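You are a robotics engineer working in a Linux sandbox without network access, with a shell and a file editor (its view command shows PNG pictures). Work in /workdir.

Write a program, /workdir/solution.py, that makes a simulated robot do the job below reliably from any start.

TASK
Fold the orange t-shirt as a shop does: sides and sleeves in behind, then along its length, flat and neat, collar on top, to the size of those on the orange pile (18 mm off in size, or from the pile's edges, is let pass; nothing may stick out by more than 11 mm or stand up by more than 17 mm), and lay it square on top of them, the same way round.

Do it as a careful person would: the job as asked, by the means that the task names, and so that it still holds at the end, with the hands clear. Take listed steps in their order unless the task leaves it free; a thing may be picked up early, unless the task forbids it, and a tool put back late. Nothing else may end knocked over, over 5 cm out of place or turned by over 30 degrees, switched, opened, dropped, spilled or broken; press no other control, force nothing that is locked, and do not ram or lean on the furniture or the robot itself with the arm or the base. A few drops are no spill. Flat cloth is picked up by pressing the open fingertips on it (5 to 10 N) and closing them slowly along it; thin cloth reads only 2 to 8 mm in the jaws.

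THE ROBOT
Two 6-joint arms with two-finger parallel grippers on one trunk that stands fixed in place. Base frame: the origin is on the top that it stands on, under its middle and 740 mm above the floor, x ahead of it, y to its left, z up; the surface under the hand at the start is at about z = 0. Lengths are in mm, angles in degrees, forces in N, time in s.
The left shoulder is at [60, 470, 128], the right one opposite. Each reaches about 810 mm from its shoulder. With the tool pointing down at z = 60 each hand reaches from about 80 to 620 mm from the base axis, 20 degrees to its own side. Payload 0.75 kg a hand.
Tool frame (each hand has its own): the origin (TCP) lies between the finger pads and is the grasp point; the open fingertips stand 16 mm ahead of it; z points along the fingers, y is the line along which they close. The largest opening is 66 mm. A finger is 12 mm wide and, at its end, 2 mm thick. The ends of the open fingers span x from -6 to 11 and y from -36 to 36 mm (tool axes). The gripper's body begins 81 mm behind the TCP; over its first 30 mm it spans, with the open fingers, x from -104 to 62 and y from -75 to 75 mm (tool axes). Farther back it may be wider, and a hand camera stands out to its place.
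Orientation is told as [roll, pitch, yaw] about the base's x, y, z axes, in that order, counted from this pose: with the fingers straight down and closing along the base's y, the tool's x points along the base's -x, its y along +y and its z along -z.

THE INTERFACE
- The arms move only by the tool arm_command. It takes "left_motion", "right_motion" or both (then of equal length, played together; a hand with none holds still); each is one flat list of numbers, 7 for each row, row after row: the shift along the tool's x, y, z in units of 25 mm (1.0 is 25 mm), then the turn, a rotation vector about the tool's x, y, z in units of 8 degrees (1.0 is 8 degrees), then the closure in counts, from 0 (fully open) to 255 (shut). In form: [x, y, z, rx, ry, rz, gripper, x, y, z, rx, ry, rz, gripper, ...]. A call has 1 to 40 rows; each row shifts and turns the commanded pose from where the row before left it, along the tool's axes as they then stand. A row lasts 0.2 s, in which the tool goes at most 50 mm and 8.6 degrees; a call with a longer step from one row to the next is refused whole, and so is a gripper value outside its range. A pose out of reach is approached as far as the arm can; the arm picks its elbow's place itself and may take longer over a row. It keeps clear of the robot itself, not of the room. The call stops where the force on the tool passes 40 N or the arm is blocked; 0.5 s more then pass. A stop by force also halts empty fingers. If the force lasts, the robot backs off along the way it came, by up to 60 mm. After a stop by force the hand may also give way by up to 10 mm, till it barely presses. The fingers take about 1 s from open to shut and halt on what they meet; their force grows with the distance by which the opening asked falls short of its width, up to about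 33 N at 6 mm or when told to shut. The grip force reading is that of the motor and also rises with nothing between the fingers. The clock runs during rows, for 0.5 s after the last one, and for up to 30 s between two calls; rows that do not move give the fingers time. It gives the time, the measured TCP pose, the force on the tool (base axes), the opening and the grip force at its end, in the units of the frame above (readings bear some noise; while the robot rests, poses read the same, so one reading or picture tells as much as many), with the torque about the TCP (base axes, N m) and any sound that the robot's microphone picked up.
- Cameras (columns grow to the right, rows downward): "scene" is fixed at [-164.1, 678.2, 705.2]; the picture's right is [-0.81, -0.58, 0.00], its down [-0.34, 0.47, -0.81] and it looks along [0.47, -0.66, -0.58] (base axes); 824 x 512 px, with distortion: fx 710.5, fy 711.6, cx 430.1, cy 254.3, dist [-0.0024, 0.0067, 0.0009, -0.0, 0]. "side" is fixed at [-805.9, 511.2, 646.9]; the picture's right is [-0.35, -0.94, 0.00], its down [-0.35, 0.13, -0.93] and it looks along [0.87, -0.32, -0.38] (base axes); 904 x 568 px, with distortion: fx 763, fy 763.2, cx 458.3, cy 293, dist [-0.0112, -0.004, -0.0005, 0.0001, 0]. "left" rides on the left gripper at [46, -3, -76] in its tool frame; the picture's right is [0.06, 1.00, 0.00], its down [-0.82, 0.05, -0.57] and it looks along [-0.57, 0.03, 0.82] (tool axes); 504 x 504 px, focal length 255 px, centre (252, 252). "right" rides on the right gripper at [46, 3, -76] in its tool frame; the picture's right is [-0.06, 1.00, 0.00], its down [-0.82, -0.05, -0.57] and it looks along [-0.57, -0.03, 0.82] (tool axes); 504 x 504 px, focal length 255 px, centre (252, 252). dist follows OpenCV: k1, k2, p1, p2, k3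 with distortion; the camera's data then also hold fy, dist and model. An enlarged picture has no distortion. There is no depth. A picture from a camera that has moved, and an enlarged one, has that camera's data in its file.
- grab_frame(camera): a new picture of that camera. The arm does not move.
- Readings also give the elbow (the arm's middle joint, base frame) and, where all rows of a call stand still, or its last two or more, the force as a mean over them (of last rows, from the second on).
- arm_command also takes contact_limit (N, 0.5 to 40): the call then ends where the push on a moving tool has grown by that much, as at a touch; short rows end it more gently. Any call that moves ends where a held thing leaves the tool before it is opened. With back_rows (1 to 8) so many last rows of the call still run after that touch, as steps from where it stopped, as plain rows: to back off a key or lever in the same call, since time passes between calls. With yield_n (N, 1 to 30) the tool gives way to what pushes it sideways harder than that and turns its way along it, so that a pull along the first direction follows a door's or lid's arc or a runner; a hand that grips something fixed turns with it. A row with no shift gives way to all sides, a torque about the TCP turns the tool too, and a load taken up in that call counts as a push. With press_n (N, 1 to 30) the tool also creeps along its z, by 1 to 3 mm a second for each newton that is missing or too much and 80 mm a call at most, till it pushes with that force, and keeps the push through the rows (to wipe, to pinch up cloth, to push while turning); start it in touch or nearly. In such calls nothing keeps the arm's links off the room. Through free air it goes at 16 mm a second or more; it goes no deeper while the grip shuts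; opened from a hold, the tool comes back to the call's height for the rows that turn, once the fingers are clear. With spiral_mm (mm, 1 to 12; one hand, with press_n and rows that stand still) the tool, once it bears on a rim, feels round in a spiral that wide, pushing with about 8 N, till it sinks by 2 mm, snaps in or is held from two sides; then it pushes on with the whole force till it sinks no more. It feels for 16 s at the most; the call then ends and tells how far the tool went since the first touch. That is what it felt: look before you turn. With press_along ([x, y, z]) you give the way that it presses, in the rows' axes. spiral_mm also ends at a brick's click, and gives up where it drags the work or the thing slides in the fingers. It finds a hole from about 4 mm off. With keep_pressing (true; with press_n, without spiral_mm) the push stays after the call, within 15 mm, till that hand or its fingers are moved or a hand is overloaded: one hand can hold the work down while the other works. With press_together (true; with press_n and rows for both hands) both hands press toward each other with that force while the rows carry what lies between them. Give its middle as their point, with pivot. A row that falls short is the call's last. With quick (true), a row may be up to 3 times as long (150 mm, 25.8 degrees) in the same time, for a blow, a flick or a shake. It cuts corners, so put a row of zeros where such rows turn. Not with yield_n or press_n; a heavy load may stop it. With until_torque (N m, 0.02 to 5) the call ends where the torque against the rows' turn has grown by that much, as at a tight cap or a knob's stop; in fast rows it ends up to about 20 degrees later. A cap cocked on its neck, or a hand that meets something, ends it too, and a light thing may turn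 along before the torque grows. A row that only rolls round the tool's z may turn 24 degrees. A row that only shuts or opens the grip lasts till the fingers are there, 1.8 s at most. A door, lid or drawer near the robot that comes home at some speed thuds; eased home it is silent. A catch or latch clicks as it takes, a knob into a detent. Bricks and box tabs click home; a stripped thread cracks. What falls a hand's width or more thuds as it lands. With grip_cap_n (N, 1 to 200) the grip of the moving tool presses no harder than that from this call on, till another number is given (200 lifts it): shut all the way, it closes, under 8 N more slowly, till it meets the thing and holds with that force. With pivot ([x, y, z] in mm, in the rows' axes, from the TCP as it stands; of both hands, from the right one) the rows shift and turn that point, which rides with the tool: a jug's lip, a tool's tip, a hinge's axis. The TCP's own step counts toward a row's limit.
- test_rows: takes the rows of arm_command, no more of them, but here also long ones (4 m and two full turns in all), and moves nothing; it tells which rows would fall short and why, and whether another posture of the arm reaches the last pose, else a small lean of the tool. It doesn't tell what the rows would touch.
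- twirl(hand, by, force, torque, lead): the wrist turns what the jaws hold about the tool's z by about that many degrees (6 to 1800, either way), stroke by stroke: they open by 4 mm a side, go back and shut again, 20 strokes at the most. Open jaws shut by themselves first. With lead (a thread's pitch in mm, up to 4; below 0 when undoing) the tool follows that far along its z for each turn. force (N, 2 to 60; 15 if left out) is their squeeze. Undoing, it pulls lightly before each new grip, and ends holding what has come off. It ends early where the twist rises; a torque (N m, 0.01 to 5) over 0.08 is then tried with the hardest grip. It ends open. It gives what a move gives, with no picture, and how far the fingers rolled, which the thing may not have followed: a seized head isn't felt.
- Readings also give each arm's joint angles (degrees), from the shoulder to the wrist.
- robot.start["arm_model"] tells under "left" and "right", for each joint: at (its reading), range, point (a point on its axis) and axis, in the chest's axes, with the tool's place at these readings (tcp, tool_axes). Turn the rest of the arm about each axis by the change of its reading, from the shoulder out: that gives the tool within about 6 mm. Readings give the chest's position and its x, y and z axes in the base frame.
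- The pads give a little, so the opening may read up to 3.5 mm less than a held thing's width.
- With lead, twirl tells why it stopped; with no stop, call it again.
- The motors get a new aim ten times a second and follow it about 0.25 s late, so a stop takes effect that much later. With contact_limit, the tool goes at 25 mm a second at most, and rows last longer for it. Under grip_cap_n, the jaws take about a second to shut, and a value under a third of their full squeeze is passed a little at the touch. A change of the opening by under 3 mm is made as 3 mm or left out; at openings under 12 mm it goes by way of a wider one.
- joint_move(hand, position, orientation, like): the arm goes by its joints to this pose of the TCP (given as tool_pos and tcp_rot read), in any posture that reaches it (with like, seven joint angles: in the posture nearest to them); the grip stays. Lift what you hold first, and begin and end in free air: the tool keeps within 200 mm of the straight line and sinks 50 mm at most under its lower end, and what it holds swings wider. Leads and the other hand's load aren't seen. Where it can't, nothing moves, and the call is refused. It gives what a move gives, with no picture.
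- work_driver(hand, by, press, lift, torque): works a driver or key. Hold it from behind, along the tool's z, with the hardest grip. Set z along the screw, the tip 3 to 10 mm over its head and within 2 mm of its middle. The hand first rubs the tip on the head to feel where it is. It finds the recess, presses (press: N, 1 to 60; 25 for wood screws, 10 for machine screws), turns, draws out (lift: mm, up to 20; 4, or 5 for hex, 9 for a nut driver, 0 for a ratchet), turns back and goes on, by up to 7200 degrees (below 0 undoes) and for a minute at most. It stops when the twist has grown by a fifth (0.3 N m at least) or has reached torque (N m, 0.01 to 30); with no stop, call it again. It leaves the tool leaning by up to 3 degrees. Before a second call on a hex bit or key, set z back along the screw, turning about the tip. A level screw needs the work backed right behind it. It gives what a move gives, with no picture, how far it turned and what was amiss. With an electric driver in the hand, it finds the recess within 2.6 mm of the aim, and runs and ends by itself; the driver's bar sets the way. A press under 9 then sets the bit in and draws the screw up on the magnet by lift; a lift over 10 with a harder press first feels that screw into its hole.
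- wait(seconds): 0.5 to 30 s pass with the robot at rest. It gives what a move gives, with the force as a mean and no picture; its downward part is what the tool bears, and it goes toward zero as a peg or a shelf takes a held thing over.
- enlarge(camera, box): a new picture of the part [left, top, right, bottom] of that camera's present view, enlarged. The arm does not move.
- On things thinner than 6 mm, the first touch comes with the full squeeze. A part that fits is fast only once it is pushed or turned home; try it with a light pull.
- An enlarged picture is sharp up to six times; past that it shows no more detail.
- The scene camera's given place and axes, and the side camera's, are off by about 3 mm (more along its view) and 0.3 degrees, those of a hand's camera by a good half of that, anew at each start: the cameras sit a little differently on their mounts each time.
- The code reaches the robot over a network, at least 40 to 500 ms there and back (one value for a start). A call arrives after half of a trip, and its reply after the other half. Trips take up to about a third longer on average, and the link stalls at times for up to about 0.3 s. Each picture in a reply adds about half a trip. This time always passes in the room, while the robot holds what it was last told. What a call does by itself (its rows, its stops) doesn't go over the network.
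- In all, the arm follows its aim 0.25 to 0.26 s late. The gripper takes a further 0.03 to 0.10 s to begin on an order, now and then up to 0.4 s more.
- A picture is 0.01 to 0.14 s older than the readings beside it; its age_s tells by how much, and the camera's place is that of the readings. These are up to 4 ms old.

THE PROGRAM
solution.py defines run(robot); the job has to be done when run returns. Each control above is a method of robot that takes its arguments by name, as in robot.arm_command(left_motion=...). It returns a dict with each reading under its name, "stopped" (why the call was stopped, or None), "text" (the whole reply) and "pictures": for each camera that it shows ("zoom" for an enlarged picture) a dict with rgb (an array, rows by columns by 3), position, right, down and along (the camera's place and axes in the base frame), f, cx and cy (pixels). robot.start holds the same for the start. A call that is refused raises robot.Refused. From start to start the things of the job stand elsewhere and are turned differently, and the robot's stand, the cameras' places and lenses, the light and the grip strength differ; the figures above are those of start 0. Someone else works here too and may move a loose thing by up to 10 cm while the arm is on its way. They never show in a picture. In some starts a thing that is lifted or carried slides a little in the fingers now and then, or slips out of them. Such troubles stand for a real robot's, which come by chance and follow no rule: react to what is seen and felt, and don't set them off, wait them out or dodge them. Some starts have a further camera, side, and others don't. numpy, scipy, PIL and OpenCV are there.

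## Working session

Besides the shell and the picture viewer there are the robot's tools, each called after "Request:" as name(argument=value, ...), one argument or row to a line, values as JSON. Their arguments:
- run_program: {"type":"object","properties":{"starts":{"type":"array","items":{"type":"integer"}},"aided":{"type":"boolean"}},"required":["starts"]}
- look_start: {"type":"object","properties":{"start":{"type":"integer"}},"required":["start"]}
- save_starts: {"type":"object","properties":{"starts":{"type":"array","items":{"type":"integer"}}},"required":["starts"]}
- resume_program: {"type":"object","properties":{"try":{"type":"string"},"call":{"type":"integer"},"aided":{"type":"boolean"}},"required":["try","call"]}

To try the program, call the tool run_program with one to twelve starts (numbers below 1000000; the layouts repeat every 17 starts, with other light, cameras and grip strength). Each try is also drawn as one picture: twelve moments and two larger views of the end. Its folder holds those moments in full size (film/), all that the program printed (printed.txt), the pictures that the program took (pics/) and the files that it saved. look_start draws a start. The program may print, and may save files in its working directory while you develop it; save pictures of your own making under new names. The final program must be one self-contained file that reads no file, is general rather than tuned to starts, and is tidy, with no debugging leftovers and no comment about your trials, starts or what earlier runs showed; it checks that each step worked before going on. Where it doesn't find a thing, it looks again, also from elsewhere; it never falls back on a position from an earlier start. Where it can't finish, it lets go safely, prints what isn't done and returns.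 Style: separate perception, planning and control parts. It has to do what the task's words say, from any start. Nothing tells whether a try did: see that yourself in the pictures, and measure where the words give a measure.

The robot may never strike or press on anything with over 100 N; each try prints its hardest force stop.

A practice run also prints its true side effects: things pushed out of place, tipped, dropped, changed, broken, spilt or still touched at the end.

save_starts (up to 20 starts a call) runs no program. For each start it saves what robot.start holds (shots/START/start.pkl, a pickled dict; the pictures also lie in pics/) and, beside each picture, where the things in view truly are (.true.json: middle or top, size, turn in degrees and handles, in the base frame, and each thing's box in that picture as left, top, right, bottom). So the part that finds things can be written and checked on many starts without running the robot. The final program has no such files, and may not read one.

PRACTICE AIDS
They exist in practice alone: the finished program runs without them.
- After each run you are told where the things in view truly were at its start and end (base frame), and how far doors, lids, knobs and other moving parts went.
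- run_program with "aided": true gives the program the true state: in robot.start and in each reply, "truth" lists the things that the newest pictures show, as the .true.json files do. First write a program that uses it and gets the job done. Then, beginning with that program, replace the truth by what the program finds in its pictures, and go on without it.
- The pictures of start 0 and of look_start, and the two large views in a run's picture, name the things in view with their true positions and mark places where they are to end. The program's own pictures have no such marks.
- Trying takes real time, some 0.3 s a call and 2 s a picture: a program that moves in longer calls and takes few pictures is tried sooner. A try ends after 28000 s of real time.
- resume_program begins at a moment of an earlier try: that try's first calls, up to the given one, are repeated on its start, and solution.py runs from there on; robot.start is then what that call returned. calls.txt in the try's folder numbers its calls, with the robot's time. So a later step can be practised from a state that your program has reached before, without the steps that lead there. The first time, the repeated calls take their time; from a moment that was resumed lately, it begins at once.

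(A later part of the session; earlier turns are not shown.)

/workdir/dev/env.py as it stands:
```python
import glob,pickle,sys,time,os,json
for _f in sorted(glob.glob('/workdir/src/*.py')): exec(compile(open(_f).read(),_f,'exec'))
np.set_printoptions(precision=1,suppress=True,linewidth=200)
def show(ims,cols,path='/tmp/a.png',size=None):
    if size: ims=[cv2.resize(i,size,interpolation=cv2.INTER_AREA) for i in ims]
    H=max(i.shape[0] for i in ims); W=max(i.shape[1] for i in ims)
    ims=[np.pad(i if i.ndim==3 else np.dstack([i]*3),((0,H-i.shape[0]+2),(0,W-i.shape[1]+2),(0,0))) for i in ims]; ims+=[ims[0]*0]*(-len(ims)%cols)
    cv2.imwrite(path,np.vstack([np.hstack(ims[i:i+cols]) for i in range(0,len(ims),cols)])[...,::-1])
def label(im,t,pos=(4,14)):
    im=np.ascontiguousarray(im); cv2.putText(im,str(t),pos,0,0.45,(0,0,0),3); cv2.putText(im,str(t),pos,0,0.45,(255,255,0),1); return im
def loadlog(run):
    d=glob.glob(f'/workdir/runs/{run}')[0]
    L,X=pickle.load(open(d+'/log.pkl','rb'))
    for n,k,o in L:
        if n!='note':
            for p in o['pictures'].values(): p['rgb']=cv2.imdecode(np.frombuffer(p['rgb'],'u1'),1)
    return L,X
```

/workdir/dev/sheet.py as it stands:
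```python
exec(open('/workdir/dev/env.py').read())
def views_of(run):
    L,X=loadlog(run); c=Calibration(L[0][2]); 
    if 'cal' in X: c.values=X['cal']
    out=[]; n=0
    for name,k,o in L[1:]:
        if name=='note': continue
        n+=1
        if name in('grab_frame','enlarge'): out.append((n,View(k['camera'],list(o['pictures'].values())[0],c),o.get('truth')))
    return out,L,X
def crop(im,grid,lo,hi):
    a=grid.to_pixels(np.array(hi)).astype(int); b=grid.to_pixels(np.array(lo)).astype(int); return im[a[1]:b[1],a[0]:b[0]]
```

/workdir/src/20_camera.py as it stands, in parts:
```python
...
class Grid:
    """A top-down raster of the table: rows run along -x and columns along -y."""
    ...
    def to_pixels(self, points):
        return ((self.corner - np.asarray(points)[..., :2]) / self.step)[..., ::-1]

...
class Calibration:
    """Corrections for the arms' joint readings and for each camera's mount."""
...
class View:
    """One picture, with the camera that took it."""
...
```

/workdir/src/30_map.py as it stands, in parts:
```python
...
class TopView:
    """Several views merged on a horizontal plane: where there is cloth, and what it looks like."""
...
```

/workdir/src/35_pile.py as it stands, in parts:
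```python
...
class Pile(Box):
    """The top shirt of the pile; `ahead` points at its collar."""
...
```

```bash
cd /workdir && for s in 41 58 75 43 60 77; do echo "== $s"; grep -E '^#|STOP' runs/009_start$s/trace.txt | grep -vE '^# (truth|tail|inspect|calib|pile)' | cut -c1-210 | sed 's/\.0\b//g'; done
```

```text
== 41
# {}
# fits whole 11.1 False collar 45.7 False hem 34.6 False sleeves 0 38.3
# pinched left [-1.1, 3.7, -3.7] 5 [-3.7, 0.7]
# draw left [228, 14] 52.5 26
# pinched right [-7, -3.3, -3.3] 5.5 [1.4, 3.5]
# draw right [228, -14] -67.5 27.7
# pinched left [-1.5, 5.1, -4.5] 2.2 [-22.5, -0.2]
# shake 460.7 [550, -70] 7.5 9.4
# fits whole 35.8 False collar 88.9 False hem 63.8 False sleeves 13.1 100
# lay collar 1 5.4 [354, 0] 180 50 57.9
# pinched right [-4.9, -3.9, -1] 5.2 [-3, 2.3] left [-11.5, 3.1, -6] 2.8 [9.4, -16.2]
# fits whole 55.8 False collar 69.1 False hem 98.5 False sleeves 26.2 0
# lay hem 1 2.8 [354, 0] 180 50 16.9
# pinched right [-1.6, -3.8, -3.3] 1.2 [4, 14.4] left [-3.5, 5.5, -5.5] 2.5 [1.3, -11.2]
# fits whole 62.1 False collar 97.5 False hem 100 False sleeves 9.8 11.7
# lay collar 1 5.4 [354, 0] 180 50 50.1
# pinched right [-5.1, -12.3, -5.6] 5 [-4.4, 18.2] left [-3.8, 13.7, -5.6] 4.5 [-5.3, -18]
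# fits whole 54.6 False collar 71.6 False hem 82.3 False sleeves 16.4 0
# lay hem 1 2.6 [354, 0] 180 50 16.7
# pinched right [0.2, -6.2, -3.8] 2 [3.7, 14.5] left [-3.1, 7.5, -4.9] 2.2 [1.1, -7.4]
# fits whole 61.7 False collar 100 False hem 99.2 False sleeves 23 13.3
# fold inf [] [583.8, -160.4, 0] [197.1, -210.3, 0] [574.5, -59.3, 13] [203.3, -39.5, 13]
# gave up fold out of reach
== 58
# {'holds': ['collar', 'hem'], 'close': 0}
# fits whole 10.7 False collar 46.9 False hem 32.3 False sleeves 95.1 0
# pinched left [-1.3, 4.3, -3.6] 6.4 [-3.6, 1]
# draw left [228, 14] 52.5 26
# pinched right [-4.9, -2.2, -3.1] 4 [2.9, 6.9]
# draw right [228, -14] -67.5 27.6
# pinched left [-1.4, 4, -2.8] 2.8 [0, 0]
# shake 470.1 [522, -84] 0 3.4
# fits whole 44.9 False collar 50.6 False hem 84.6 False sleeves 50.8 0
# lay hem 1 5.1 [382, 0] 7.5 50 66.1
52 arm_command rows=1 t=117 real=24 {} l:[180.3, 74.3, 16] F[0.2, -1.6, 0.4] g0 r:[233.9, -239.5, 20.1] F[-1.7, -1.2, 3.5] g3.6 STOP stopped in row 1 (left hand): the force on the tool passed its limit at
# pinched left [9.1, 1.3, -2.8] 0 [-0.4, -15] right [-8.9, -3.2, -3.1] 3.6 [0.4, -3.7]
# trouble the left hand holds no cloth
# fits whole 41 False collar 46.9 False hem 87.7 False sleeves 0 0
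# lay hem 1 5.3 [382, 0] 7.5 50 66.5
# pinched left [-7.8, 6.7, -4] 2 [-1.6, -14.9] right [-8.3, -3.4, -2.3] 5.6 [0.6, -3.7]
# fits whole 41.7 True collar 82.7 True hem 85.4 False sleeves 100 0
# lay hem 1 11.8 [382, 0] 7.5 50 80.4
# pinched left [0.9, 5.4, -4.5] 2.8 [-27.8, -30.4] right [0.1, -6.9, -3.3] 7.2 [0, 0]
# fits whole 49.4 True collar 100 True hem 66.9 False sleeves 37.7 65
# lay collar -1 13 [354, 0] 180 50 73.3
# pinched left [-7.1, 8.4, -11] 0 [51.8, -22] right [-1, -6.1, -1.5] 4.8 [0, 0]
# trouble the left hand holds no cloth
# fits whole 50.6 True collar 100 True hem 70 False sleeves 37.7 78.3
# lay collar -1 inf [354, 0] 180 -10 inf
# trouble no way
# fits whole 49.4 True collar 100 True hem 62.3 False sleeves 41 76.7
# lay collar -1 inf [354, 0] 180 -10 inf
# trouble no way
# gave up not spread
== 75
# {'side': 'hemfirst', 'regrasp': 0}
# fits whole 10.7 False collar 45.7 False hem 34.6 False sleeves 90.2 0
# pinched left [-1.5, 3.5, -2] 6.5 [-3.6, 0.9]
# draw left [228, 14] 52.5 26.1
# pinched right [-6.4, -1.1, -2.5] 3.7 [1.5, 3.4]
# shake 418.6 [564, -28] 7.5 2.1
# fits whole 22.9 False collar 50.6 False hem 70 False sleeves 0 0
# pinched left [-1.4, 4.2, -3.3] 2.4 [0, 0]
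# draw left [228, 14] 52.5 25.6
# pinched right [-1, -4.3, -2.7] 2 [-3.4, -1.6]
# shake 444.4 [494, -126] -7.5 4.8
# fits whole 42.4 False collar 69.1 False hem 66.9 False sleeves 100 35
# pinched right [-2.4, -1.2, -0.3] 2.4 [-1.9, 3.3]
# draw right [228, -14] -67.5 22.8
# pinched left [1, 4.6, -2.1] 2 [-15.4, 10.7]
# shake 540.1 [508, -14] -7.5 5
# fits whole 46.7 False collar 100 False hem 63.8 False sleeves 100 25
# lay collar 1 4.5 [354, 0] 180 50 53.9
# pinched right [-3.2, -0.7, -3] 7.1 [-10.4, -4.3] left [-4.2, 3.9, -1.9] 5.1 [-3.3, -1.9]
# fits whole 65.1 False collar 97.5 False hem 100 False sleeves 0 0
# lay hem 1 2.9 [354, 0] 180 50 17.2
# pinched right [-1.5, -3.2, -2.7] 2 [2.1, 14.9] left [-1.5, 7.1, -4.8] 2.7 [3.8, -14.5]
# fits whole 53.1 False collar 100 False hem 96.2 False sleeves 6.6 5
# lay collar 1 5.5 [354, 0] 180 50 50.1
# pinched right [-10.4, -10.3, -5.4] 5.1 [-2.7, 18.6] left [-4.1, 10, -4.7] 4.4 [-4.6, -18.2]
# fits whole 67.1 False collar 90.1 False hem 99.2 False sleeves 0 0
# lay hem 1 2.7 [354, 0] 180 50 16.8
# pinched right [-1.8, -6.5, -2.8] 2 [1.7, 14.9] left [-0.8, 5, -3.8] 3.1 [1.7, -11.1]
# gave up not spread
== 43
# {'holds': ['hem', 'collar'], 'top': 'tip'}
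# fits whole 11.1 False collar 59.3 False hem 35.4 False sleeves 0 40
# pinched left [-5.9, 5.2, -4.8] 3.8 [0, 0]
# draw left [228, 14] 67.5 26.1
# pinched right [1.9, -3.9, -0.7] 0 [0, 0]
# trouble the right hand holds no cloth
# fits whole 20.9 False collar 69.1 False hem 50.8 False sleeves 68.9 0
# pinched left [-0.5, 6.8, -4.1] 4.3 [-1.8, -3.3]
# draw left [228, 14] 67.5 25
44 arm_command rows=33 t=71.9 real=21 {} l:[226.9, 75.9, 123.1] F[0, -1.3, 2] g0 STOP stopped in row 4 (left hand): the held thing left the tool; the commanded pose is now the measured one ['stopped in ro
# trouble the left hand holds no cloth
# fits whole 19 False collar 69.1 False hem 43.8 False sleeves 42.6 0
# pinched left [-0.7, 8.4, -4.3] 2.6 [-1.9, -3.3]
# draw left [228, 14] 67.5 25.1
# pinched right [-1, -4.4, -1.7] 3.5 [0.9, 11.2]
# draw right [228, -14] -52.5 26.5
# pinched left [-9, 3.3, -4.1] 6.1 [-1.6, 3.4]
# shake 500.6 [564, 0] -7.5 2.3
# fits whole 50.8 False collar 54.3 False hem 73.8 False sleeves 39.3 50
# lay hem 1 4.6 [382, 0] 7.5 50 66.1
# pinched left [-6, 6.6, -2.6] 0 [0, 0] right [-7.2, -3.6, -1.7] 4.6 [0.2, 7.5]
# trouble the left hand holds no cloth
# fits whole 53.3 False collar 54.3 False hem 76.2 False sleeves 44.3 53.3
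# lay hem 1 4.5 [382, 0] 7.5 50 66
# pinched left [-8.5, 5.3, -2.4] 0 [0, 0] right [-5.9, -3.3, -1.8] 2.9 [0.2, 7.5]
# trouble the left hand holds no cloth
# fits whole 52.8 False collar 55.6 False hem 74.6 False sleeves 44.3 51.7
# lay hem 1 4.6 [382, 0] 7.5 50 66.1
# pinched left [-6.7, 5.2, -2.4] 0 [0, 0] right [-7.7, -3.3, -1.5] 2.9 [0.2, 7.5]
# trouble the left hand holds no cloth
# fits whole 53.5 False collar 55.6 False hem 76.9 False sleeves 44.3 51.7
# lay hem 1 4.6 [382, 0] 7.5 50 66.1
# pinched left [-8.1, 5.3, -2.7] 0 [0, 0] right [-8.7, -3.4, -2.3] 2.9 [0.4, 11.2]
# trouble the left hand holds no cloth
# gave up not spread
== 60
# {'length': 'collar', 'opening': 20}
# fits whole 10.2 False collar 59.3 False hem 35.4 False sleeves 0 40
# pinched left [-0.5, 6.5, -4.2] 4.7 [0, 0]
# draw left [228, 14] 67.5 26
# pinched right [-1.3, -2.9, 0.7] 2.2 [-2.2, -3]
# draw right [228, -14] -52.5 28.3
34 arm_command rows=29 t=64.4 real=36 {} r:[236, 31, 304.7] F[4.1, 8.4, 5.7] g0 STOP stopped in row 8 (right hand): the held thing left the tool; the commanded pose is now the measured one ['stopped in ro
# trouble the right hand holds no cloth
# fits whole 22.9 False collar 71.6 False hem 57.7 False sleeves 3.3 0
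# pinched left [-7.4, 1.7, -4.6] 3.8 [-1.9, -3.3]
# draw left [228, 14] 67.5 21.7
# pinched right [-0.8, -3.4, 0.1] 1.8 [-15.1, -11.2]
# draw right [228, -14] -52.5 28.1
# pinched left [-3.6, 1.9, -3] 2.7 [0, 0]
# shake 456.7 [508, -70] -7.5 2.4
# fits whole 30.4 False collar 75.3 False hem 63.1 False sleeves 100 0
# pinched left [-1.9, 3.1, -3.9] 3.6 [0, 0]
# draw left [228, 14] 67.5 24.3
# pinched right [-0.5, -0.9, -1.1] 3.8 [-27.3, -12.4]
# draw right [228, -14] -52.5 31.8
# pinched left [-5.7, 2.7, -3.3] 4.1 [0, 0]
# shake 477.7 [522, 0] 0 1.9
# fits whole 34.5 False collar 100 False hem 65.4 False sleeves 100 30
# lay collar 1 3.2 [354, 0] 180 50 51.7
# pinched right [-6.8, -2.3, -1.2] 2.9 [-2.2, -3.1] left [-1.8, 4.9, -3.7] 2.7 [1.7, 3.3]
108 arm_command rows=33 t=236.7 real=16 {} l:[423, 172.6, 93.4] F[-5.1, 4.6, -1.9] g0.7 r:[297.6, -41.2, 104.1] F[3.3, 5.7, 0.9] g2.5 STOP stopped in row 4 (left hand): the held thing left the tool; the comma
# trouble the left hand holds no cloth
# fits whole 33.6 False collar 90.1 False hem 70 False sleeves 100 18.3
# lay collar 1 3.3 [354, 0] 180 50 52.1
# pinched right [-6.9, 0.8, -1] 0.5 [-2.3, -3] left [-3.3, 2.9, -3.6] 3.1 [1.9, 3.3]
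# trouble the right hand holds no cloth
# fits whole 34.2 False collar 90.1 False hem 71.5 False sleeves 100 33.3
# lay collar 1 3.3 [354, 0] 180 50 52
# pinched right [-6.8, -0.1, -0.9] 0 [-2.2, -3] left [-4.2, 2.9, -3.5] 2.3 [1.8, 3.3]
# trouble the right hand holds no cloth
# fits whole 34 False collar 88.9 False hem 70 False sleeves 100 31.7
# lay collar 1 3.3 [354, 0] 180 50 51.8
# pinched right [-7, -0.2, -1.1] 0 [-2.1, -3.1] left [-3.6, 3.9, -3.6] 1.6 [1.7, 3.3]
# trouble the right hand holds no cloth
# gave up not spread
== 77
# {'side': 'sleevefirst', 'release': 'touch'}
# fits whole 10.9 False collar 49.4 False hem 34.6 False sleeves 100 0
# pinched left [3, 6.9, -4] 6.2 [0, 0]
# draw left [228, 14] 67.5 26
23 arm_command rows=31 t=43 real=82 {} l:[292.8, -11.6, 236.6] F[0.6, -0.1, 1.3] g2.9 STOP stopped in row 9 (left hand): the force on the tool passed its limit at 40 N (the readings are from after the stop); 
# trouble the arms were stopped on their way
# fits whole 17.2 False collar 64.2 False hem 51.5 False sleeves 70.5 0
# pinched left [1.1, 9, -4] 3.6 [0, 0]
# draw left [228, 14] 67.5 24.9
# pinched right [-5.8, -2.8, -1.1] 6.2 [1.8, 7.3]
# draw right [228, -14] -52.5 28.4
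# pinched left [-2.1, 1.2, -3.6] 5.3 [-11, 2.4]
# shake 457.4 [508, -98] -7.5 4.3
# fits whole 35.1 False collar 76.5 False hem 63.8 False sleeves 8.2 100
# pinched left [-1, 0.7, -2.7] 2.8 [-0.2, -3.7]
# draw left [228, 14] 67.5 26.1
# pinched right [-4.2, -4, -2.1] 2.2 [0, 0]
# draw right [228, -14] -52.5 25.6
# pinched left [-1.6, 4.5, -3.3] 7 [0, 0]
# shake 440.9 [508, -84] -7.5 2.8
# fits whole 41.3 False collar 50.6 False hem 86.9 False sleeves 0 8.3
# lay hem 1 4.1 [382, 0] 7.5 50 64.9
# pinched left [-7.6, 3.5, -4.2] 5.2 [-0.4, -3.7] right [-9.4, -4.6, -2.5] 2.9 [0, 0]
# fits whole 47.2 True collar 100 True hem 88.5 False sleeves 23 38.3
# lay collar -1 3.4 [354, 0] 180 50 61
# pinched left [-2.6, 6.3, -4] 4.8 [0, 0] right [-1, -4.8, -3.5] 3.6 [-1.1, 15]
# fits whole 56.9 False collar 100 False hem 70 False sleeves 0 83.3
# lay collar 1 4.5 [354, 0] 180 50 49.2
# pinched right [-3.2, -7.3, -2.7] 3.5 [-1.4, 14.9] left [-8.3, 10.3, -5.4] 3.1 [-2.5, -14.8]
# fits whole 66.4 False collar 97.5 False hem 93.8 False sleeves 11.5 0
# lay hem 1 2.5 [354, 0] 180 50 16.4
# pinched right [-0.4, -4.5, -3.1] 2.1 [1.6, 11.1] left [-3.2, 6.6, -5.6] 2.4 [1.3, -11.2]
# gave up not spread
```

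```bash
cd /workdir && cat > dev/tops.py <<'EOF'
# usage: tops.py run-glob... : sheets of the top views at each inspect
exec(open('/workdir/dev/sheet.py').read())
def inspections(run):
    L,X=loadlog(run); c=Calibration(L[0][2])
    if 'cal' in X: c.values=X['cal']
    pile=Pile(**X['pile']) if 'pile' in X else None
    views=[]; out=[]; n=0; truth=None
    for name,k,o in L[1:]:
        if name!='note':
            n+=1
            if name in('grab_frame','enlarge'): views.append(View(k['camera'],list(o['pictures'].values())[0],c)); truth=o.get('truth')
        elif o.startswith(('inspect','tail')):
            w=o.split(); m=int(w[-1]); out.append(dict(call=n,tag=w[-2],views=views[-m:],truth=truth,pile=pile))
    return out
def draw(i,lo=(0,-400),hi=(760,400),scale=1.0,withpile=False):
    top=TopView(i['views'],pile=None if withpile else i['pile']); im=top.rgb.copy()
    t=[t for t in i['truth'] or [] if t['name']=='orange t-shirt']
    if t:
        for p,col in zip(t[0]['own_corners']+[t[0]['neck']],[(0,0,255)]*2+[(0,200,0)]*2+[(255,0,255)]):
            cv2.circle(im,tuple(top.grid.to_pixels(np.array(p)).round().astype(int).tolist()),4,col,-1)
    im=crop(im,top.grid,lo,hi)
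    return cv2.resize(im,None,fx=scale,fy=scale,interpolation=cv2.INTER_AREA)
if __name__=='__main__':
    rows=[]
    for run in sys.argv[2:]:
        I=[i for i in inspections(run) if i['tag']!='tail']
        rows.append([label(draw(i,scale=float(sys.argv[1])),f"{run[-2:]} {i['call']} {i['tag']}") for i in I])
    n=max(map(len,rows)); show([r[k] if k<len(r) else r[0]*0 for r in rows for k in range(n)],n)
EOF
python3 dev/tops.py 0.55 009_start41 009_start58 009_start75 009_start43 009_start60 009_start77
```

```text
(no output)
```

View /tmp/a.png

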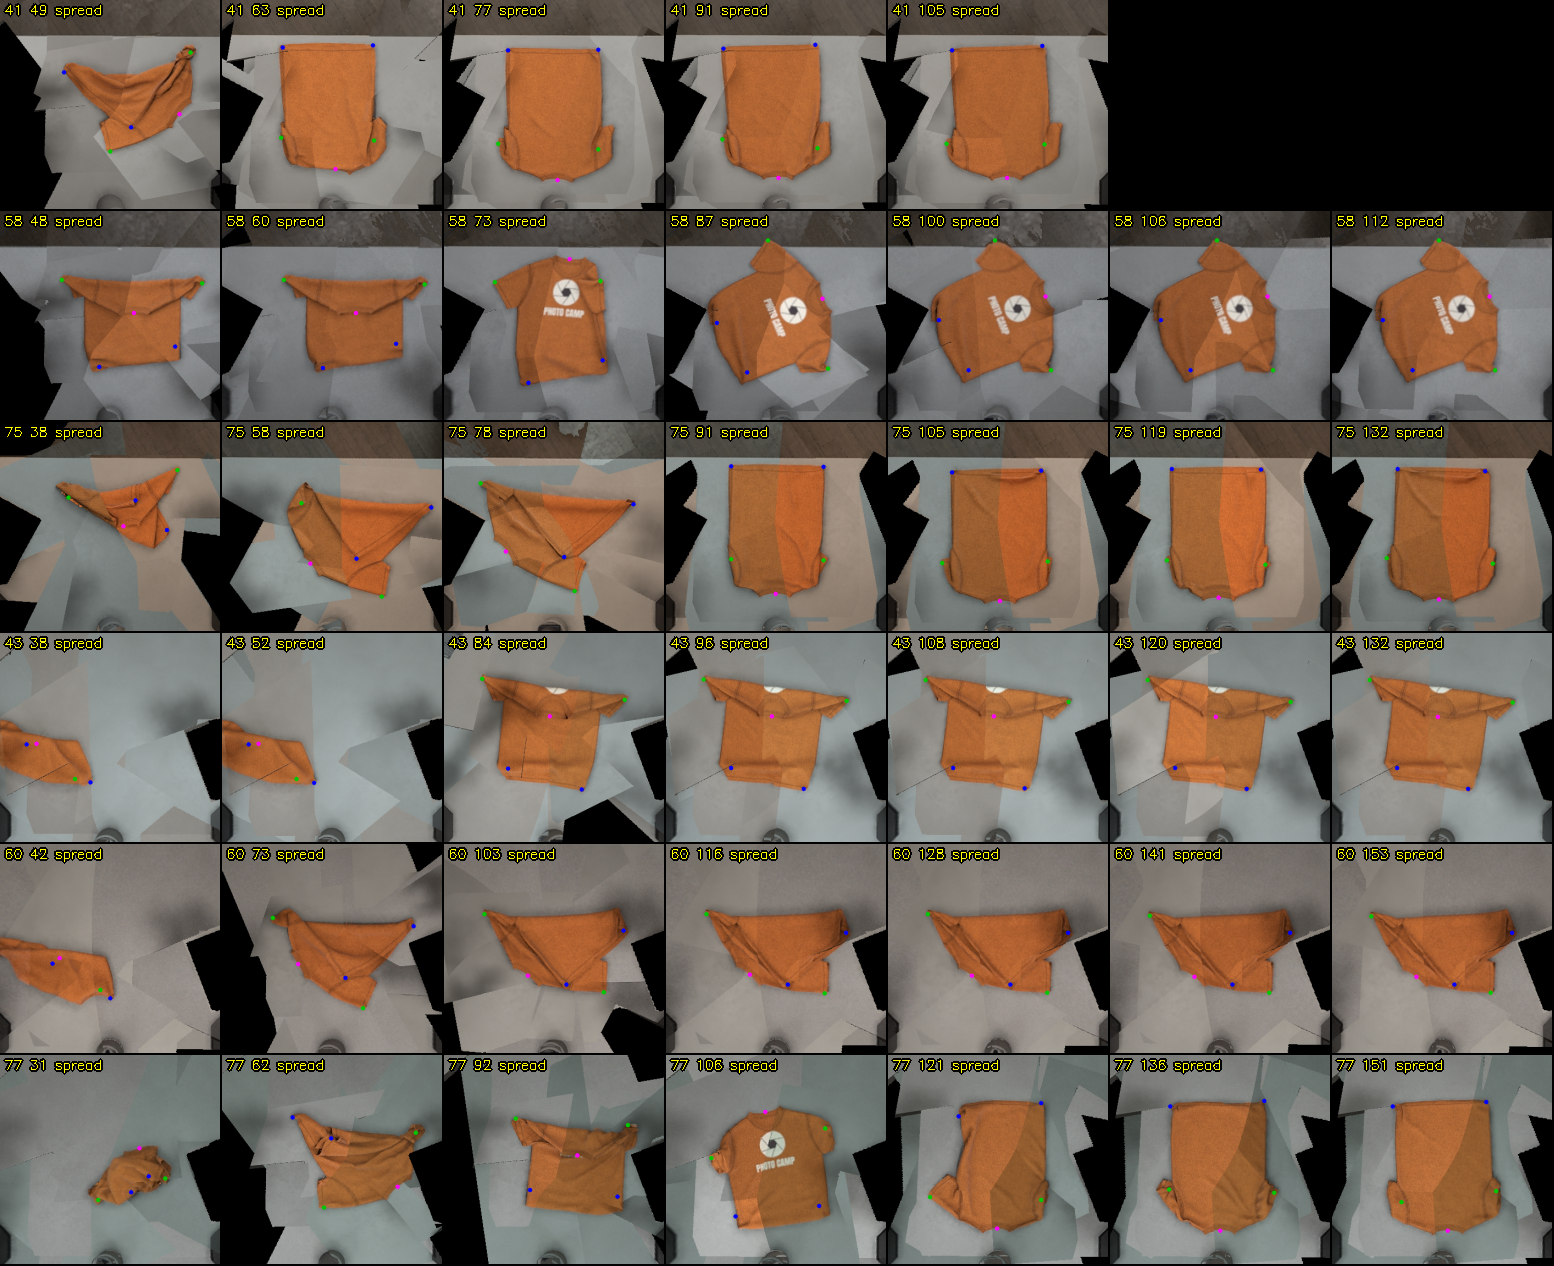

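```bash
cd /workdir && for s in 44 61 49 66 83; do echo "== $s"; grep -E '^#|STOP' runs/009_start$s/trace.txt | grep -vE '^# (truth|tail|inspect|calib|pile|draw)' | cut -c1-170 | sed 's/\.0\b//g; s/False/F/g'; done; python3 dev/tops.py 0.5 009_start44 009_start61 009_start49 009_start66 009_start83
```

```text
== 44
# {'carry': 'fold', 'opening': 32}
# fits whole 11.3 F collar 53.1 F hem 30 F sleeves 0 36.7
# pinched right [-1.7, -2.1, 0.5] 4.4 [-7.5, 0.7]
# pinched left [1.5, 8.3, -7] 3.6 [-0.2, -7.5]
# pinched right [-4.6, -2.3, -1.1] 4.6 [0, 0]
# shake 508.5 [508, 0] 0 2.1
# fits whole 30.4 F collar 58 F hem 82.3 F sleeves 0 38.3
# lay hem 1 5.3 [382, 0] 7.5 50 73.2
# pinched left [-5.5, 6.8, -3.5] 3.4 [-3.1, -2.2] right [-3.4, -0.7, -0.9] 2.5 [-3.1, -2.2]
# fits whole 52.8 F collar 79 F hem 84.6 F sleeves 0 50
# lay hem 1 6.9 [382, 0] 7.5 50 67.3
66 arm_command rows=1 t=121.8 real=10 {} l:[133.5, 117.1, 21.6] F[1.2, -0.9, 1.1] g31.7 STOP stopped in row 1 (left hand): the force on the tool passed its limit at 46 N 
# pinched left [-6.6, 12, -9.5] 2.9 [-6.1, -25.5] right [-5.5, -5.8, -1.9] 4.6 [-0.6, 3.7]
# fits whole 72.8 F collar 87.7 F hem 100 F sleeves 100 35
# fold 17.6 ['right', 'left'] [132.5, 131.6, 0] [512.1, 209.9, 0] [152.1, 36, 13] [523.8, 32.6, 13]
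# pinched right [-2.5, -6.1, -5.8] 5.1 [-27.2, 12.7] left [-5.3, 2.9, -4.4] 4.9 [0, 0]
# placed right [-3.1, -0.1, 2.5] [-30, 15] left [-2.9, 0.3, 1] [7.5, -14.6]
# fold 19.3 ['left', 'right'] [162.9, -171.7, 0] [544.3, -166.4, 0] [155.3, -70.8, 13] [520.3, -0.1, 13]
# pinched left [1.3, 8.8, -14] 4.6 [-24.7, -23] right [-3.6, -2, 0.9] 2.5 [0, 0]
# placed left [1.6, 2, -0.7] [-37.5, -15] right [-3.4, -3.2, 6.5] [15, 14.6]
# strip -236.5 238.9 [107.6, -79.2] [105.7, -96.6] [101.2, -104.2] [87.5, -106.4] [75.5, -102.8]
# fold 8.9 ['left', 'right'] [144.4, 70.4, 0] [157.5, -67.7, 0] [571.6, 82.8, 24] [584.7, -55.3, 24]
# pinched left [-12.6, 16.9, -9.9] 5.9 [-6.6, -21.5] right [-5.9, -8.4, -3.9] 6.5 [-9.2, 24.6]
# placed left [-1.6, 0.5, 3.4] [12.7, -7.5] right [-0.2, -2.4, 13.6] [12.7, 22.1]
# packet 13 251 259.6 104.8 -105.4 114.2 -125.2
# stack 7.7 left -16.8 [402.8, 10.6, 0] [415.6, 416.8, 51.2] [-30, 0]
# pinched left [-12.7, 2.6, -7.6] 4.2 [0, 0]
== 61
# {'holds': ['collar', 'hem'], 'top': 'tip', 'close': 0, 'release': 'touch'}
# fits whole 10.7 F collar 48.1 F hem 31.5 F sleeves 0 40
# pinched right [-0.8, -2.9, -1.2] 5.2 [-7.4, 0.9]
# pinched left [-2.4, 1.2, -2.1] 1.8 [-0.5, -3.7]
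33 arm_command rows=31 t=51.7 real=18 {} l:[293, -39.9, 116.3] F[-2, 3.2, -0.5] g0 STOP stopped in row 4 (left hand): the held thing left the tool; the commanded po
# trouble the left hand holds no cloth
# fits whole 18.4 F collar 61.7 F hem 47.7 F sleeves 50.8 5
# pinched right [-3.8, -3.8, 0] 3.9 [0, 0]
# pinched left [-3, 4.3, -2.3] 2.1 [0, 0]
# pinched right [-3.3, -1.6, -1.4] 5.7 [-8.9, -6.9]
# shake 485.3 [522, -28] -7.5 3.8
# fits whole 38.5 F collar 74.1 F hem 81.5 F sleeves 0 20
# lay hem 1 6.1 [382, 0] 7.5 50 75.8
# pinched left [-2.1, 5.8, 0.2] 1.8 [0, 0] right [-4.9, -1.6, -1.3] 2.6 [3.2, 1.9]
# fits whole 54.4 F collar 87.7 F hem 100 F sleeves 8.2 3.3
# lay hem 1 6 [382, 0] 7.5 50 66.5
# pinched left [-9.8, 12.3, -5.7] 3.1 [-3.2, -22.3] right [-4.8, -5.8, -1.3] 2.1 [-0.4, 3.7]
# fits whole 68.7 F collar 84 F hem 95.4 F sleeves 8.2 6.7
# lay hem 1 6.4 [382, 0] 7.5 50 66.8
# pinched left [-10.3, 11.8, -5.8] 3.1 [-5.1, -21.9] right [-5.2, -6.3, -1.5] 2.6 [-0.6, 3.7]
# fits whole 66 F collar 88.9 F hem 93.8 F sleeves 4.9 8.3
# lay collar 1 3.2 [410, -14] -7.5 50 13.7
# pinched left [0.8, 3.7, -0.5] 4.7 [0.6, -3.7] right [0.3, -7.1, -2.4] 4.7 [5.4, 21.8]
# fits whole 53.7 F collar 74.1 F hem 90.8 F sleeves 0 0
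# fold 15.1 ['right', 'left'] [221.3, 183.3, 0] [557.4, 188.6, 0] [198.2, 82.2, 13] [504.8, -71.7, 13]
# pinched right [-2.5, -5.3, -5.5] 5.2 [-5, 25.8] left [2.2, 2.7, 2.2] 0 [0, 0]
# gave up the left hand holds no cloth
== 49
# {'holds': ['hem', 'collar'], 'release': 'touch', 'lean': 0}
# fits whole 11.1 F collar 59.3 F hem 30 F sleeves 90.2 0
# pinched left [-3.3, 3.5, -3] 3.5 [-7.2, 2.1]
# pinched right [2.4, -3.1, 2] 0 [2.1, 3.1]
# trouble the right hand holds no cloth
# fits whole 20.6 F collar 69.1 F hem 67.7 F sleeves 0 0
# pinched left [-3.9, -0.2, 0.8] 5.1 [0, 0]
# pinched right [-0.6, -1, 2.2] 2 [-10.7, -3.6]
# pinched left [1.9, 5.1, -1.1] 2.7 [0, 0]
# shake 482 [522, -42] 0 2.3
# fits whole 42.4 F collar 87.7 F hem 64.6 F sleeves 72.1 43.3
# lay collar 1 3.6 [354, 0] 180 50 51.7
# pinched right [-4.4, -0.6, 1.9] 4.7 [-4.8, -5.8] left [-2.1, 3, 0.6] 5.5 [2, 3.2]
72 arm_command rows=33 t=159.2 real=24 {} l:[420.2, 145.5, 107.6] F[-0.7, 2, -1.5] g0 r:[273.6, -59.9, 105.6] F[-1, -1.5, -1.2] g2.3 STOP stopped in row 4 (left han
# trouble the left hand holds no cloth
# fits whole 39 F collar 100 F hem 63.8 F sleeves 18 38.3
# lay collar 1 3.5 [354, 0] 180 50 51.7
# pinched right [-2.1, -0.8, 2] 6.2 [-4.8, -5.8] left [-2.5, 1.6, 0.7] 6.2 [2, 3.2]
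85 arm_command rows=33 t=185 real=24 {} l:[422.6, 148.5, 107.5] F[-0.7, 1.2, -0.2] g0 r:[274.3, -55.8, 103.9] F[-0.3, -1.1, 0] g3.1 STOP stopped in row 4 (left hand
# trouble the left hand holds no cloth
# fits whole 38.1 F collar 100 F hem 65.4 F sleeves 3.3 35
# lay collar 1 3.5 [354, 0] 180 50 51.6
# pinched right [-2.8, -2.1, 2] 5.9 [-4.7, -5.9] left [-3.5, 2.9, 0.7] 5.1 [1.9, 3.2]
# fits whole 34.9 F collar 63 F hem 75.4 F sleeves 23 0
# pinched right [-0.2, -2.5, 2.1] 2.3 [3, -2.2]
# pinched left [-2.2, 2.7, -3.7] 4.3 [-20.1, 10]
# pinched right [-0.3, -3.5, 2.6] 5.5 [0, 0]
# shake 455.4 [522, -28] 0 2.4
# fits whole 21.5 F collar 75.3 F hem 59.2 F sleeves 0 41.7
# pinched right [-0.5, -3.5, 2.3] 2.7 [-0.1, -3.7]
# pinched left [0.2, 4.5, -3.8] 3.1 [-4.6, 5.9]
# pinched right [0.8, -1.6, 2.1] 5.9 [3.3, 10.7]
# shake 399.4 [536, -42] -7.5 2.9
# gave up not spread
== 66
# {'holds': ['hem', 'hem'], 'top': 'tip', 'side': 'hemfirst'}
# fits whole 10.9 F collar 55.6 F hem 37.7 F sleeves 0 0
# pinched left [-4.1, 3.7, -2.6] 4 [-7.2, 1.9]
# pinched right [2.1, -5.1, -0.9] 1.8 [0, 0]
# pinched left [-3.7, 2.1, -0.8] 2.5 [2.1, 3.1]
# shake 490 [564, -28] 0 1.7
# fits whole 46.3 F collar 100 F hem 63.1 F sleeves 100 61.7
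# lay collar 1 3.3 [354, 0] 180 50 52.3
# pinched right [-6.4, -1.7, -0.7] 2.9 [-2.5, -2.8] left [-3.2, 3.5, 1.2] 2.9 [-2.8, -2.5]
# fits whole 56.2 F collar 91.4 F hem 81.5 F sleeves 14.8 13.3
# lay hem 1 2.6 [354, 0] 180 50 16.7
# pinched right [-0.1, -5.7, -2.6] 1.8 [1.6, 14.9] left [-1.9, 3.7, 1.1] 2.2 [1.8, -11.1]
# trouble the right hand holds no cloth
# fits whole 20.9 F collar 63 F hem 58.5 F sleeves 1.6 0
# pinched left [-2.7, 0.4, 0.9] 4.7 [7, 2.6]
# pinched right [-1.7, -1.2, -1.2] 5.8 [-7.3, -8.6]
# pinched left [1.5, 6.3, -1.6] 4 [0, 0]
# shake 446.1 [536, 70] 0 2.6
# fits whole 20.9 F collar 66.7 F hem 50.8 F sleeves 0 0
# pinched left [-1.6, 2.7, 2.5] 2.2 [-2.3, -3]
# pinched right [-2.1, -2.1, -1.8] 3.2 [-14, -5.3]
# pinched left [-0.6, 5.1, -0.9] 2.2 [0, 0]
# shake 437.7 [522, 0] 0 2.1
# fits whole 24.9 F collar 79 F hem 64.6 F sleeves 0 90
# pinched left [-1.3, 4.3, 2.1] 2.5 [-2.9, -2.4]
# pinched right [-0.2, -2.7, -3] 6.8 [-29.9, 1.9]
# pinched left [-3.6, 2.3, -2.2] 1.4 [1, -3.6]
# shake 415.3 [522, -28] 0 2.6
# fits whole 33.3 F collar 75.3 F hem 60.8 F sleeves 0 100
# pinched left [-1, 2.3, 0.5] 4 [0, 0]
# pinched right [-0.2, -3.5, -1.4] 5.4 [-26.6, 13.9]
# pinched left [-2.3, 4.2, -2.5] 6.8 [0, 0]
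# shake 459.2 [508, -28] 0 3.9
186 arm_command rows=25 t=412.7 real=24 {} l:[216.6, 11.5, 112.7] F[-2.2, 4.7, -2.1] g0 r:[457.3, -384.4, 182.2] F[3.2, 0.5, 2.4] g2.2 STOP stopped in row 4 (left hand)
# trouble the left hand holds no cloth
# gave up not spread
== 83
# {'close': 0, 'carry': 'fold', 'regrasp': 0}
# fits whole 10.2 F collar 58 F hem 29.2 F sleeves 90.2 0
# pinched left [-3.3, 2.7, -2] 5.6 [-7.3, 1.8]
# pinched right [-2.1, -3.2, -2.9] 6.3 [-18.5, 12.8]
# shake 411.5 [508, -70] -7.5 6.4
# fits whole 39.5 F collar 85.2 F hem 65.4 F sleeves 100 6.7
# lay collar 1 3.8 [354, 0] 180 50 52.7
# pinched right [-4.1, -0.8, -0.2] 6.6 [-9, -6.7] left [-3.3, 3.6, 1.7] 4.3 [-3, -2.2]
# fits whole 68.9 F collar 79 F hem 93.8 F sleeves 34.4 5
# lay hem 1 2.4 [354, 0] 180 50 16.4
# pinched right [-1.4, -4.9, -1.6] 5.6 [1.2, 11.2] left [-1.2, 1.1, 1.6] 2.6 [1.7, -11.1]
# fits whole 68.9 F collar 97.5 F hem 99.2 F sleeves 11.5 10
# lay collar 1 4.6 [354, 0] 180 50 49.2
# pinched right [-4.3, -6.6, -2.7] 8.2 [-1.8, 14.9] left [-4, 8.7, -3.6] 2.6 [-2.1, -14.8]
# fits whole 65.5 F collar 90.1 F hem 100 F sleeves 18 0
# lay hem 1 2.4 [354, 0] 180 50 16.4
# pinched right [-1.4, -3.6, -1.6] 2.6 [1.7, 11.1] left [-0.3, 3.1, 2.2] 4 [1.3, -11.2]
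# fits whole 69.2 F collar 97.5 F hem 96.9 F sleeves 44.3 13.3
# fold 13.5 ['right', 'left'] [581.4, -161.7, 0] [191.8, -188.4, 0] [576, -61.8, 13] [206.7, -19, 13]
# pinched right [-0.4, -4.8, -1.5] 2.6 [1.7, 11.1] left [-5.3, 7.8, -6.9] 5.6 [-12, -27.5]
# placed right [-0.3, -1.1, 2.2] [15, 15] left [-0.8, 0, 3.6] [-22.5, -7.5]
# fold 13 ['left', 'right'] [582.4, 161.2, 0] [209.4, 194.1, 0] [582.5, 58.7, 13] [212.2, 26, 13]
# pinched left [0.1, 2.5, 1.9] 2.3 [2.8, -10.9] right [-0.6, -5.8, -3.8] 4 [-7.5, 29]
# placed left [0.8, 1.5, 3.5] [15, -15] right [-0.3, 0, 4.1] [-22.5, 7.5]
# strip -237.8 234.2 [100.4, -105.1] [96.9, -101.2] [91.8, -90] [92.7, -75] [85.7, -70.6]
# fold 7.6 ['right', 'left'] [580.1, -75.3, 0] [581.5, 82.7, 0] [157.1, -82.1, 24] [158.5, 75.8, 24]
# pinched right [0.2, -10, -5] 4 [8.8, 20.7] left [-0.3, 4.6, 1] 3.3 [3.7, -29.8]
# placed right [0.5, -0.2, 4.1] [-19.8, 0] left [-0.6, 0.1, 3.3] [-12.3, -15]
# packet 0 244 255.8 116.7 -97.6 118.3 -99.3
# stack 4.3 right 19.2 [340.9, -6.7, 0] [208.8, -440.6, 50.9] [2.7, 7.5]
# pinched right [1.2, -6.2, -1.4] 4 [0, 0]
```

View /tmp/a.png

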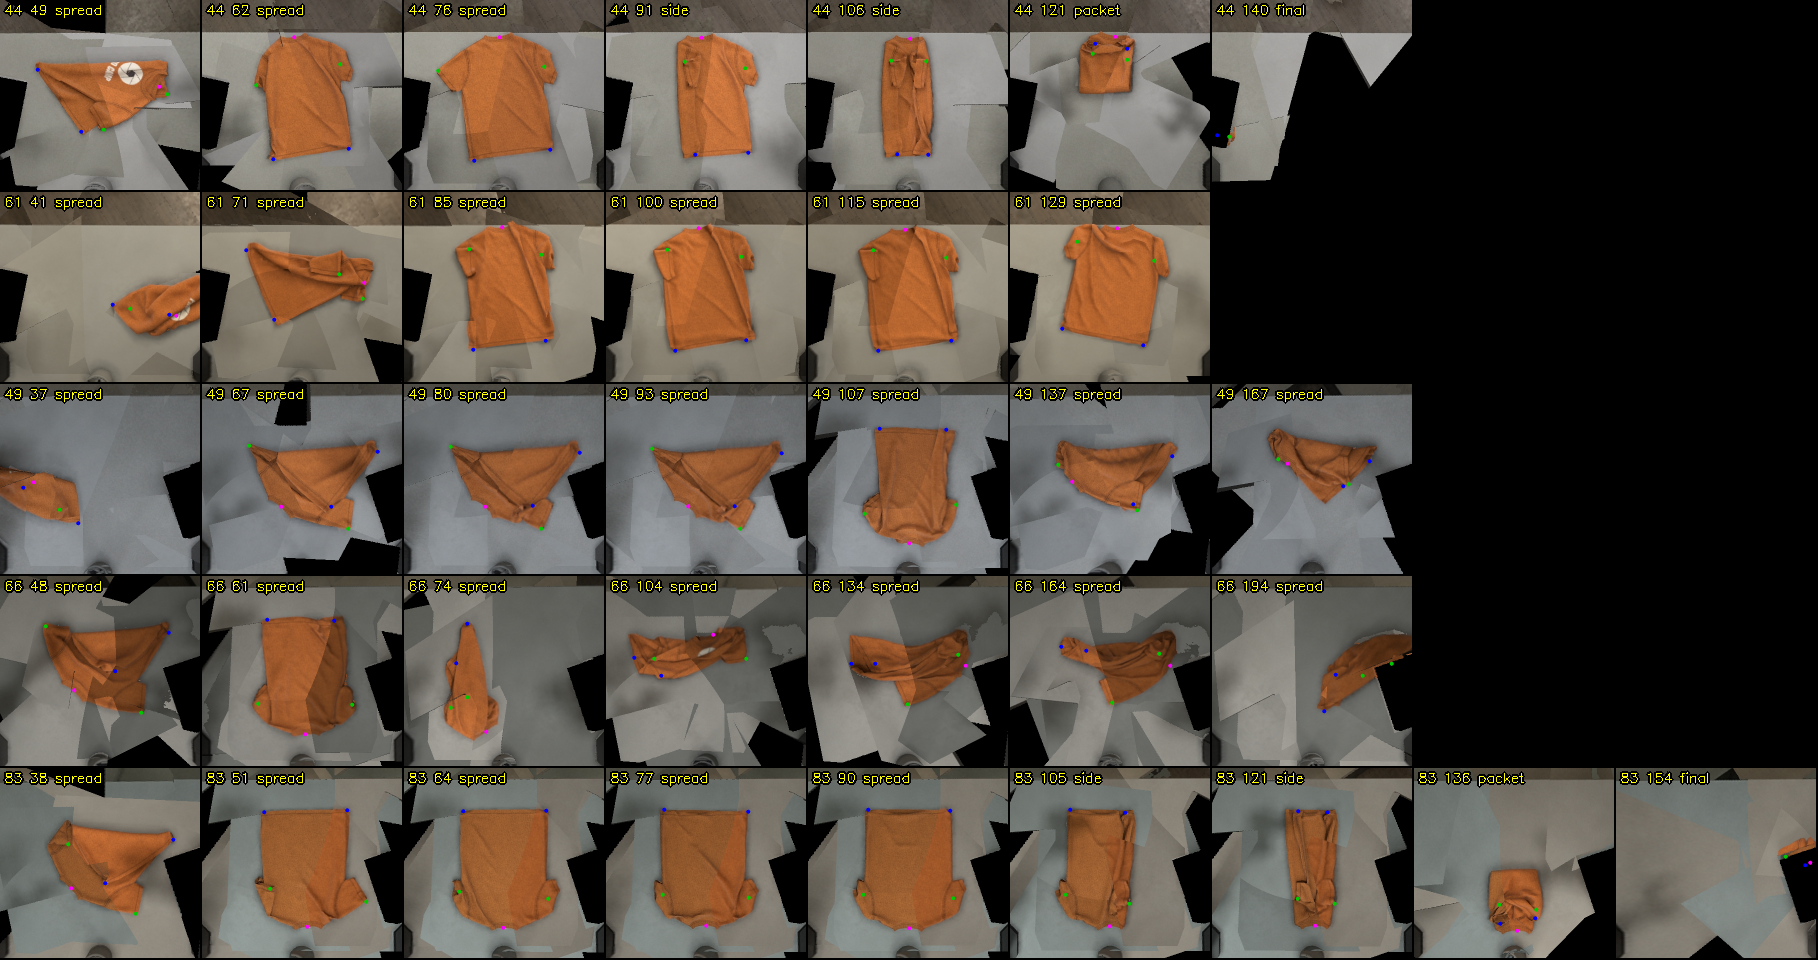

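```bash
cd /workdir && cat > /tmp/v.py <<'EOF'
exec(open('/workdir/dev/tops.py').read().split("if __name__")[0])
ims=[]
for run in ('009_start44','009_start83'):
    I=[i for i in inspections(run) if i['tag'] in('side','packet','final')]
    for i in I:
        t=[t for t in i['truth'] if t['name']=='orange t-shirt'][0]; print(run,i['tag'],{k:t[k] for k in t if k not in('name','own_corners','neck','box')})
        c=np.array(t.get('middle',t.get('top')))[:2]
        g=Grid(c-[270,180],c+[270,180],1.0)
        top=TopView(i['views'],g,z=50 if i['tag']=='final' else 10); ims.append(label(top.rgb,i['tag']))
show(ims,4)
EOF
python3 /tmp/v.py
```

```text
009_start44 side {'centre': [386.0, -17.0, 6.0], 'corners': [[151.0, -184.0, 16.0], [553.0, -170.0, 5.0], [583.0, 117.0, 8.0], [125.0, 90.0, 5.0]], 'top_z': 29.0, 'lies_open': 0.73}Traceback (most recent call last):
  File "/tmp/v.py", line 7, in <module>
    c=np.array(t.get('middle',t.get('top')))[:2]
      ~~~~~~~~~~~~~~~~~~~~~~~~~~~~~~~~~~~~~~^^^^
IndexError: too many indices for array: array is 0-dimensional, but 1 were indexed
```

View /tmp/a.png

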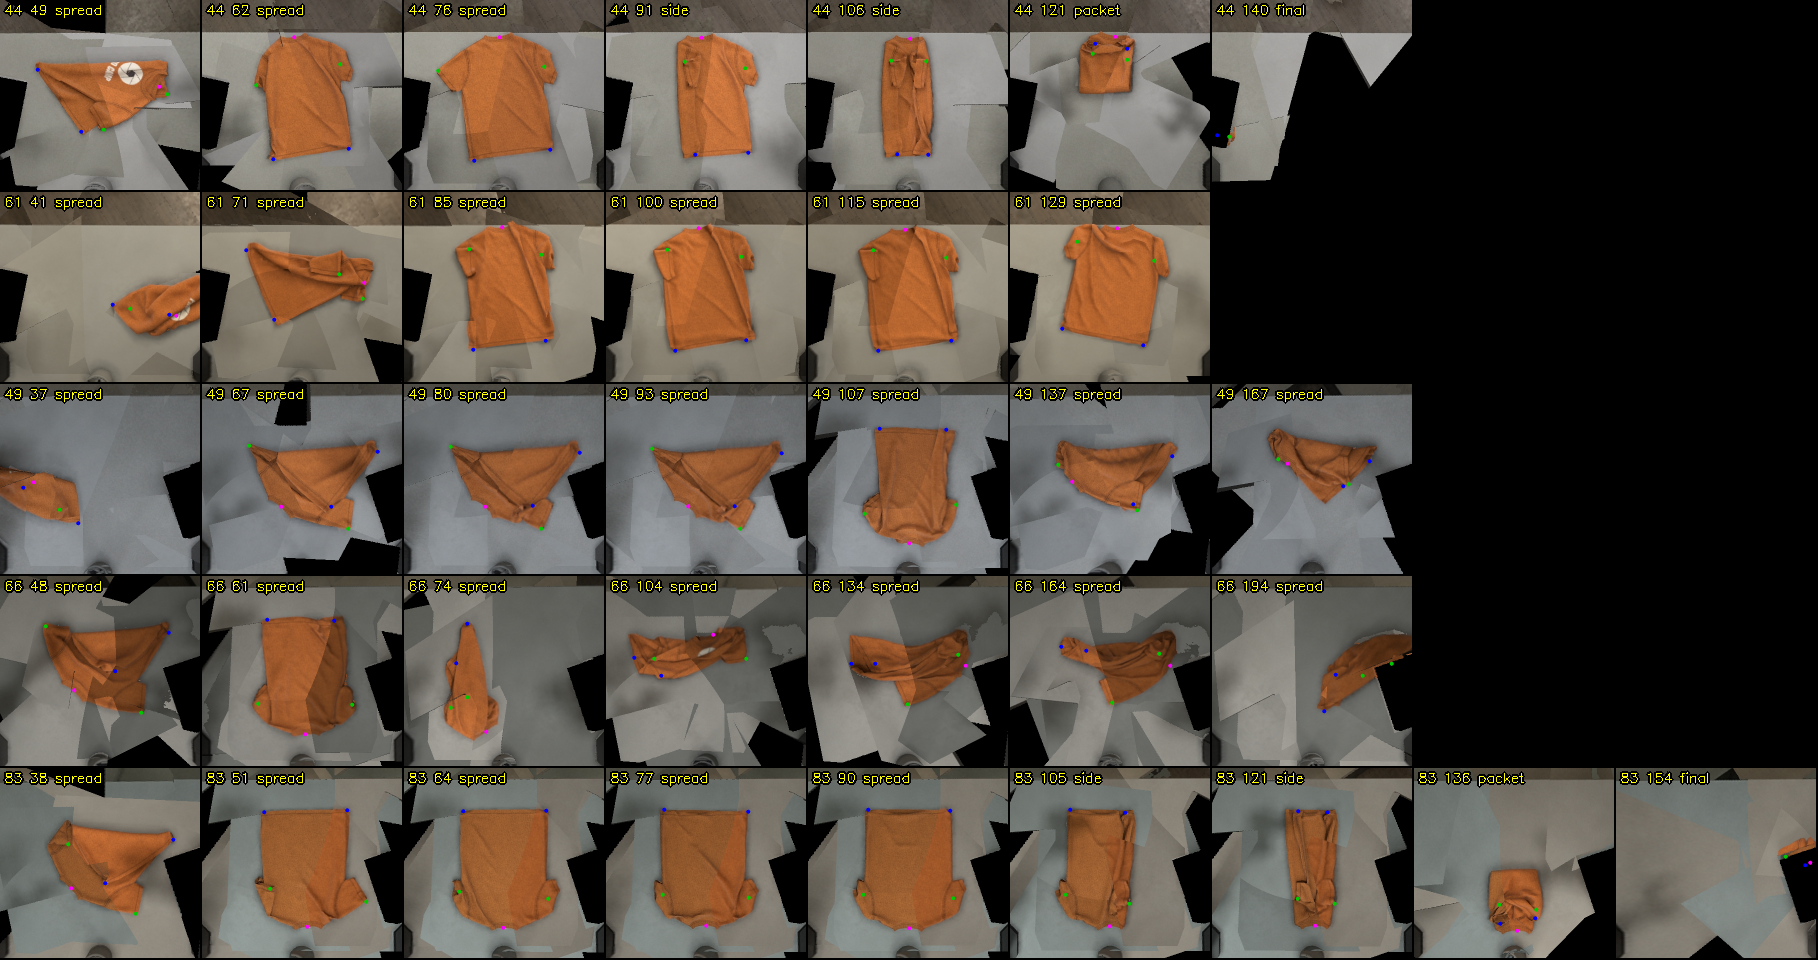

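```bash
cd /workdir && sed -i "s/t.get('middle',t.get('top'))/t['centre']/" /tmp/v.py && python3 /tmp/v.py && cp /tmp/a.png /tmp/b.png
```

```text
009_start44 side {'centre': [386.0, -17.0, 6.0], 'corners': [[151.0, -184.0, 16.0], [553.0, -170.0, 5.0], [583.0, 117.0, 8.0], [125.0, 90.0, 5.0]], 'top_z': 29.0, 'lies_open': 0.73}
009_start44 side {'centre': [382.0, 2.0, 8.0], 'corners': [[136.0, -91.0, 10.0], [611.0, -56.0, 2.0], [588.0, 94.0, 8.0], [130.0, 90.0, 4.0]], 'top_z': 31.0, 'lies_open': 0.51}
009_start44 packet {'centre': [492.0, 13.0, 13.0], 'corners': [[592.0, -95.0, 25.0], [610.0, 86.0, 9.0], [387.0, 125.0, 8.0], [395.0, -84.0, 17.0]], 'top_z': 46.0, 'lies_open': 0.27}
009_start44 final {'centre': [294.0, 437.0, 64.0], 'corners': [[198.0, 331.0, 53.0], [426.0, 399.0, 58.0], [339.0, 558.0, 45.0], [199.0, 496.0, 67.0]], 'top_z': 109.0, 'lies_open': 0.25}
009_start83 side {'centre': [344.0, 26.0, 7.0], 'corners': [[170.0, 171.0, 8.0], [114.0, -49.0, 2.0], [593.0, -92.0, 12.0], [593.0, 168.0, 2.0]], 'top_z': 36.0, 'lies_open': 0.68}
009_start83 side {'centre': [345.0, -6.0, 9.0], 'corners': [[594.0, 103.0, 7.0], [133.0, 68.0, 3.0], [115.0, -64.0, 2.0], [594.0, -94.0, 12.0]], 'top_z': 34.0, 'lies_open': 0.48}
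009_start83 packet {'centre': [242.0, -5.0, 15.0], 'corners': [[342.0, 92.0, 23.0], [112.0, 73.0, 4.0], [96.0, -66.0, 2.0], [346.0, -98.0, 23.0]], 'top_z': 53.0, 'lies_open': 0.28}
009_start83 final {'centre': [331.0, -405.0, 61.0], 'corners': [[399.0, -261.0, 46.0], [208.0, -369.0, 60.0], [228.0, -483.0, 59.0], [456.0, -484.0, 14.0]], 'top_z': 96.0, 'lies_open': 0.27}
```

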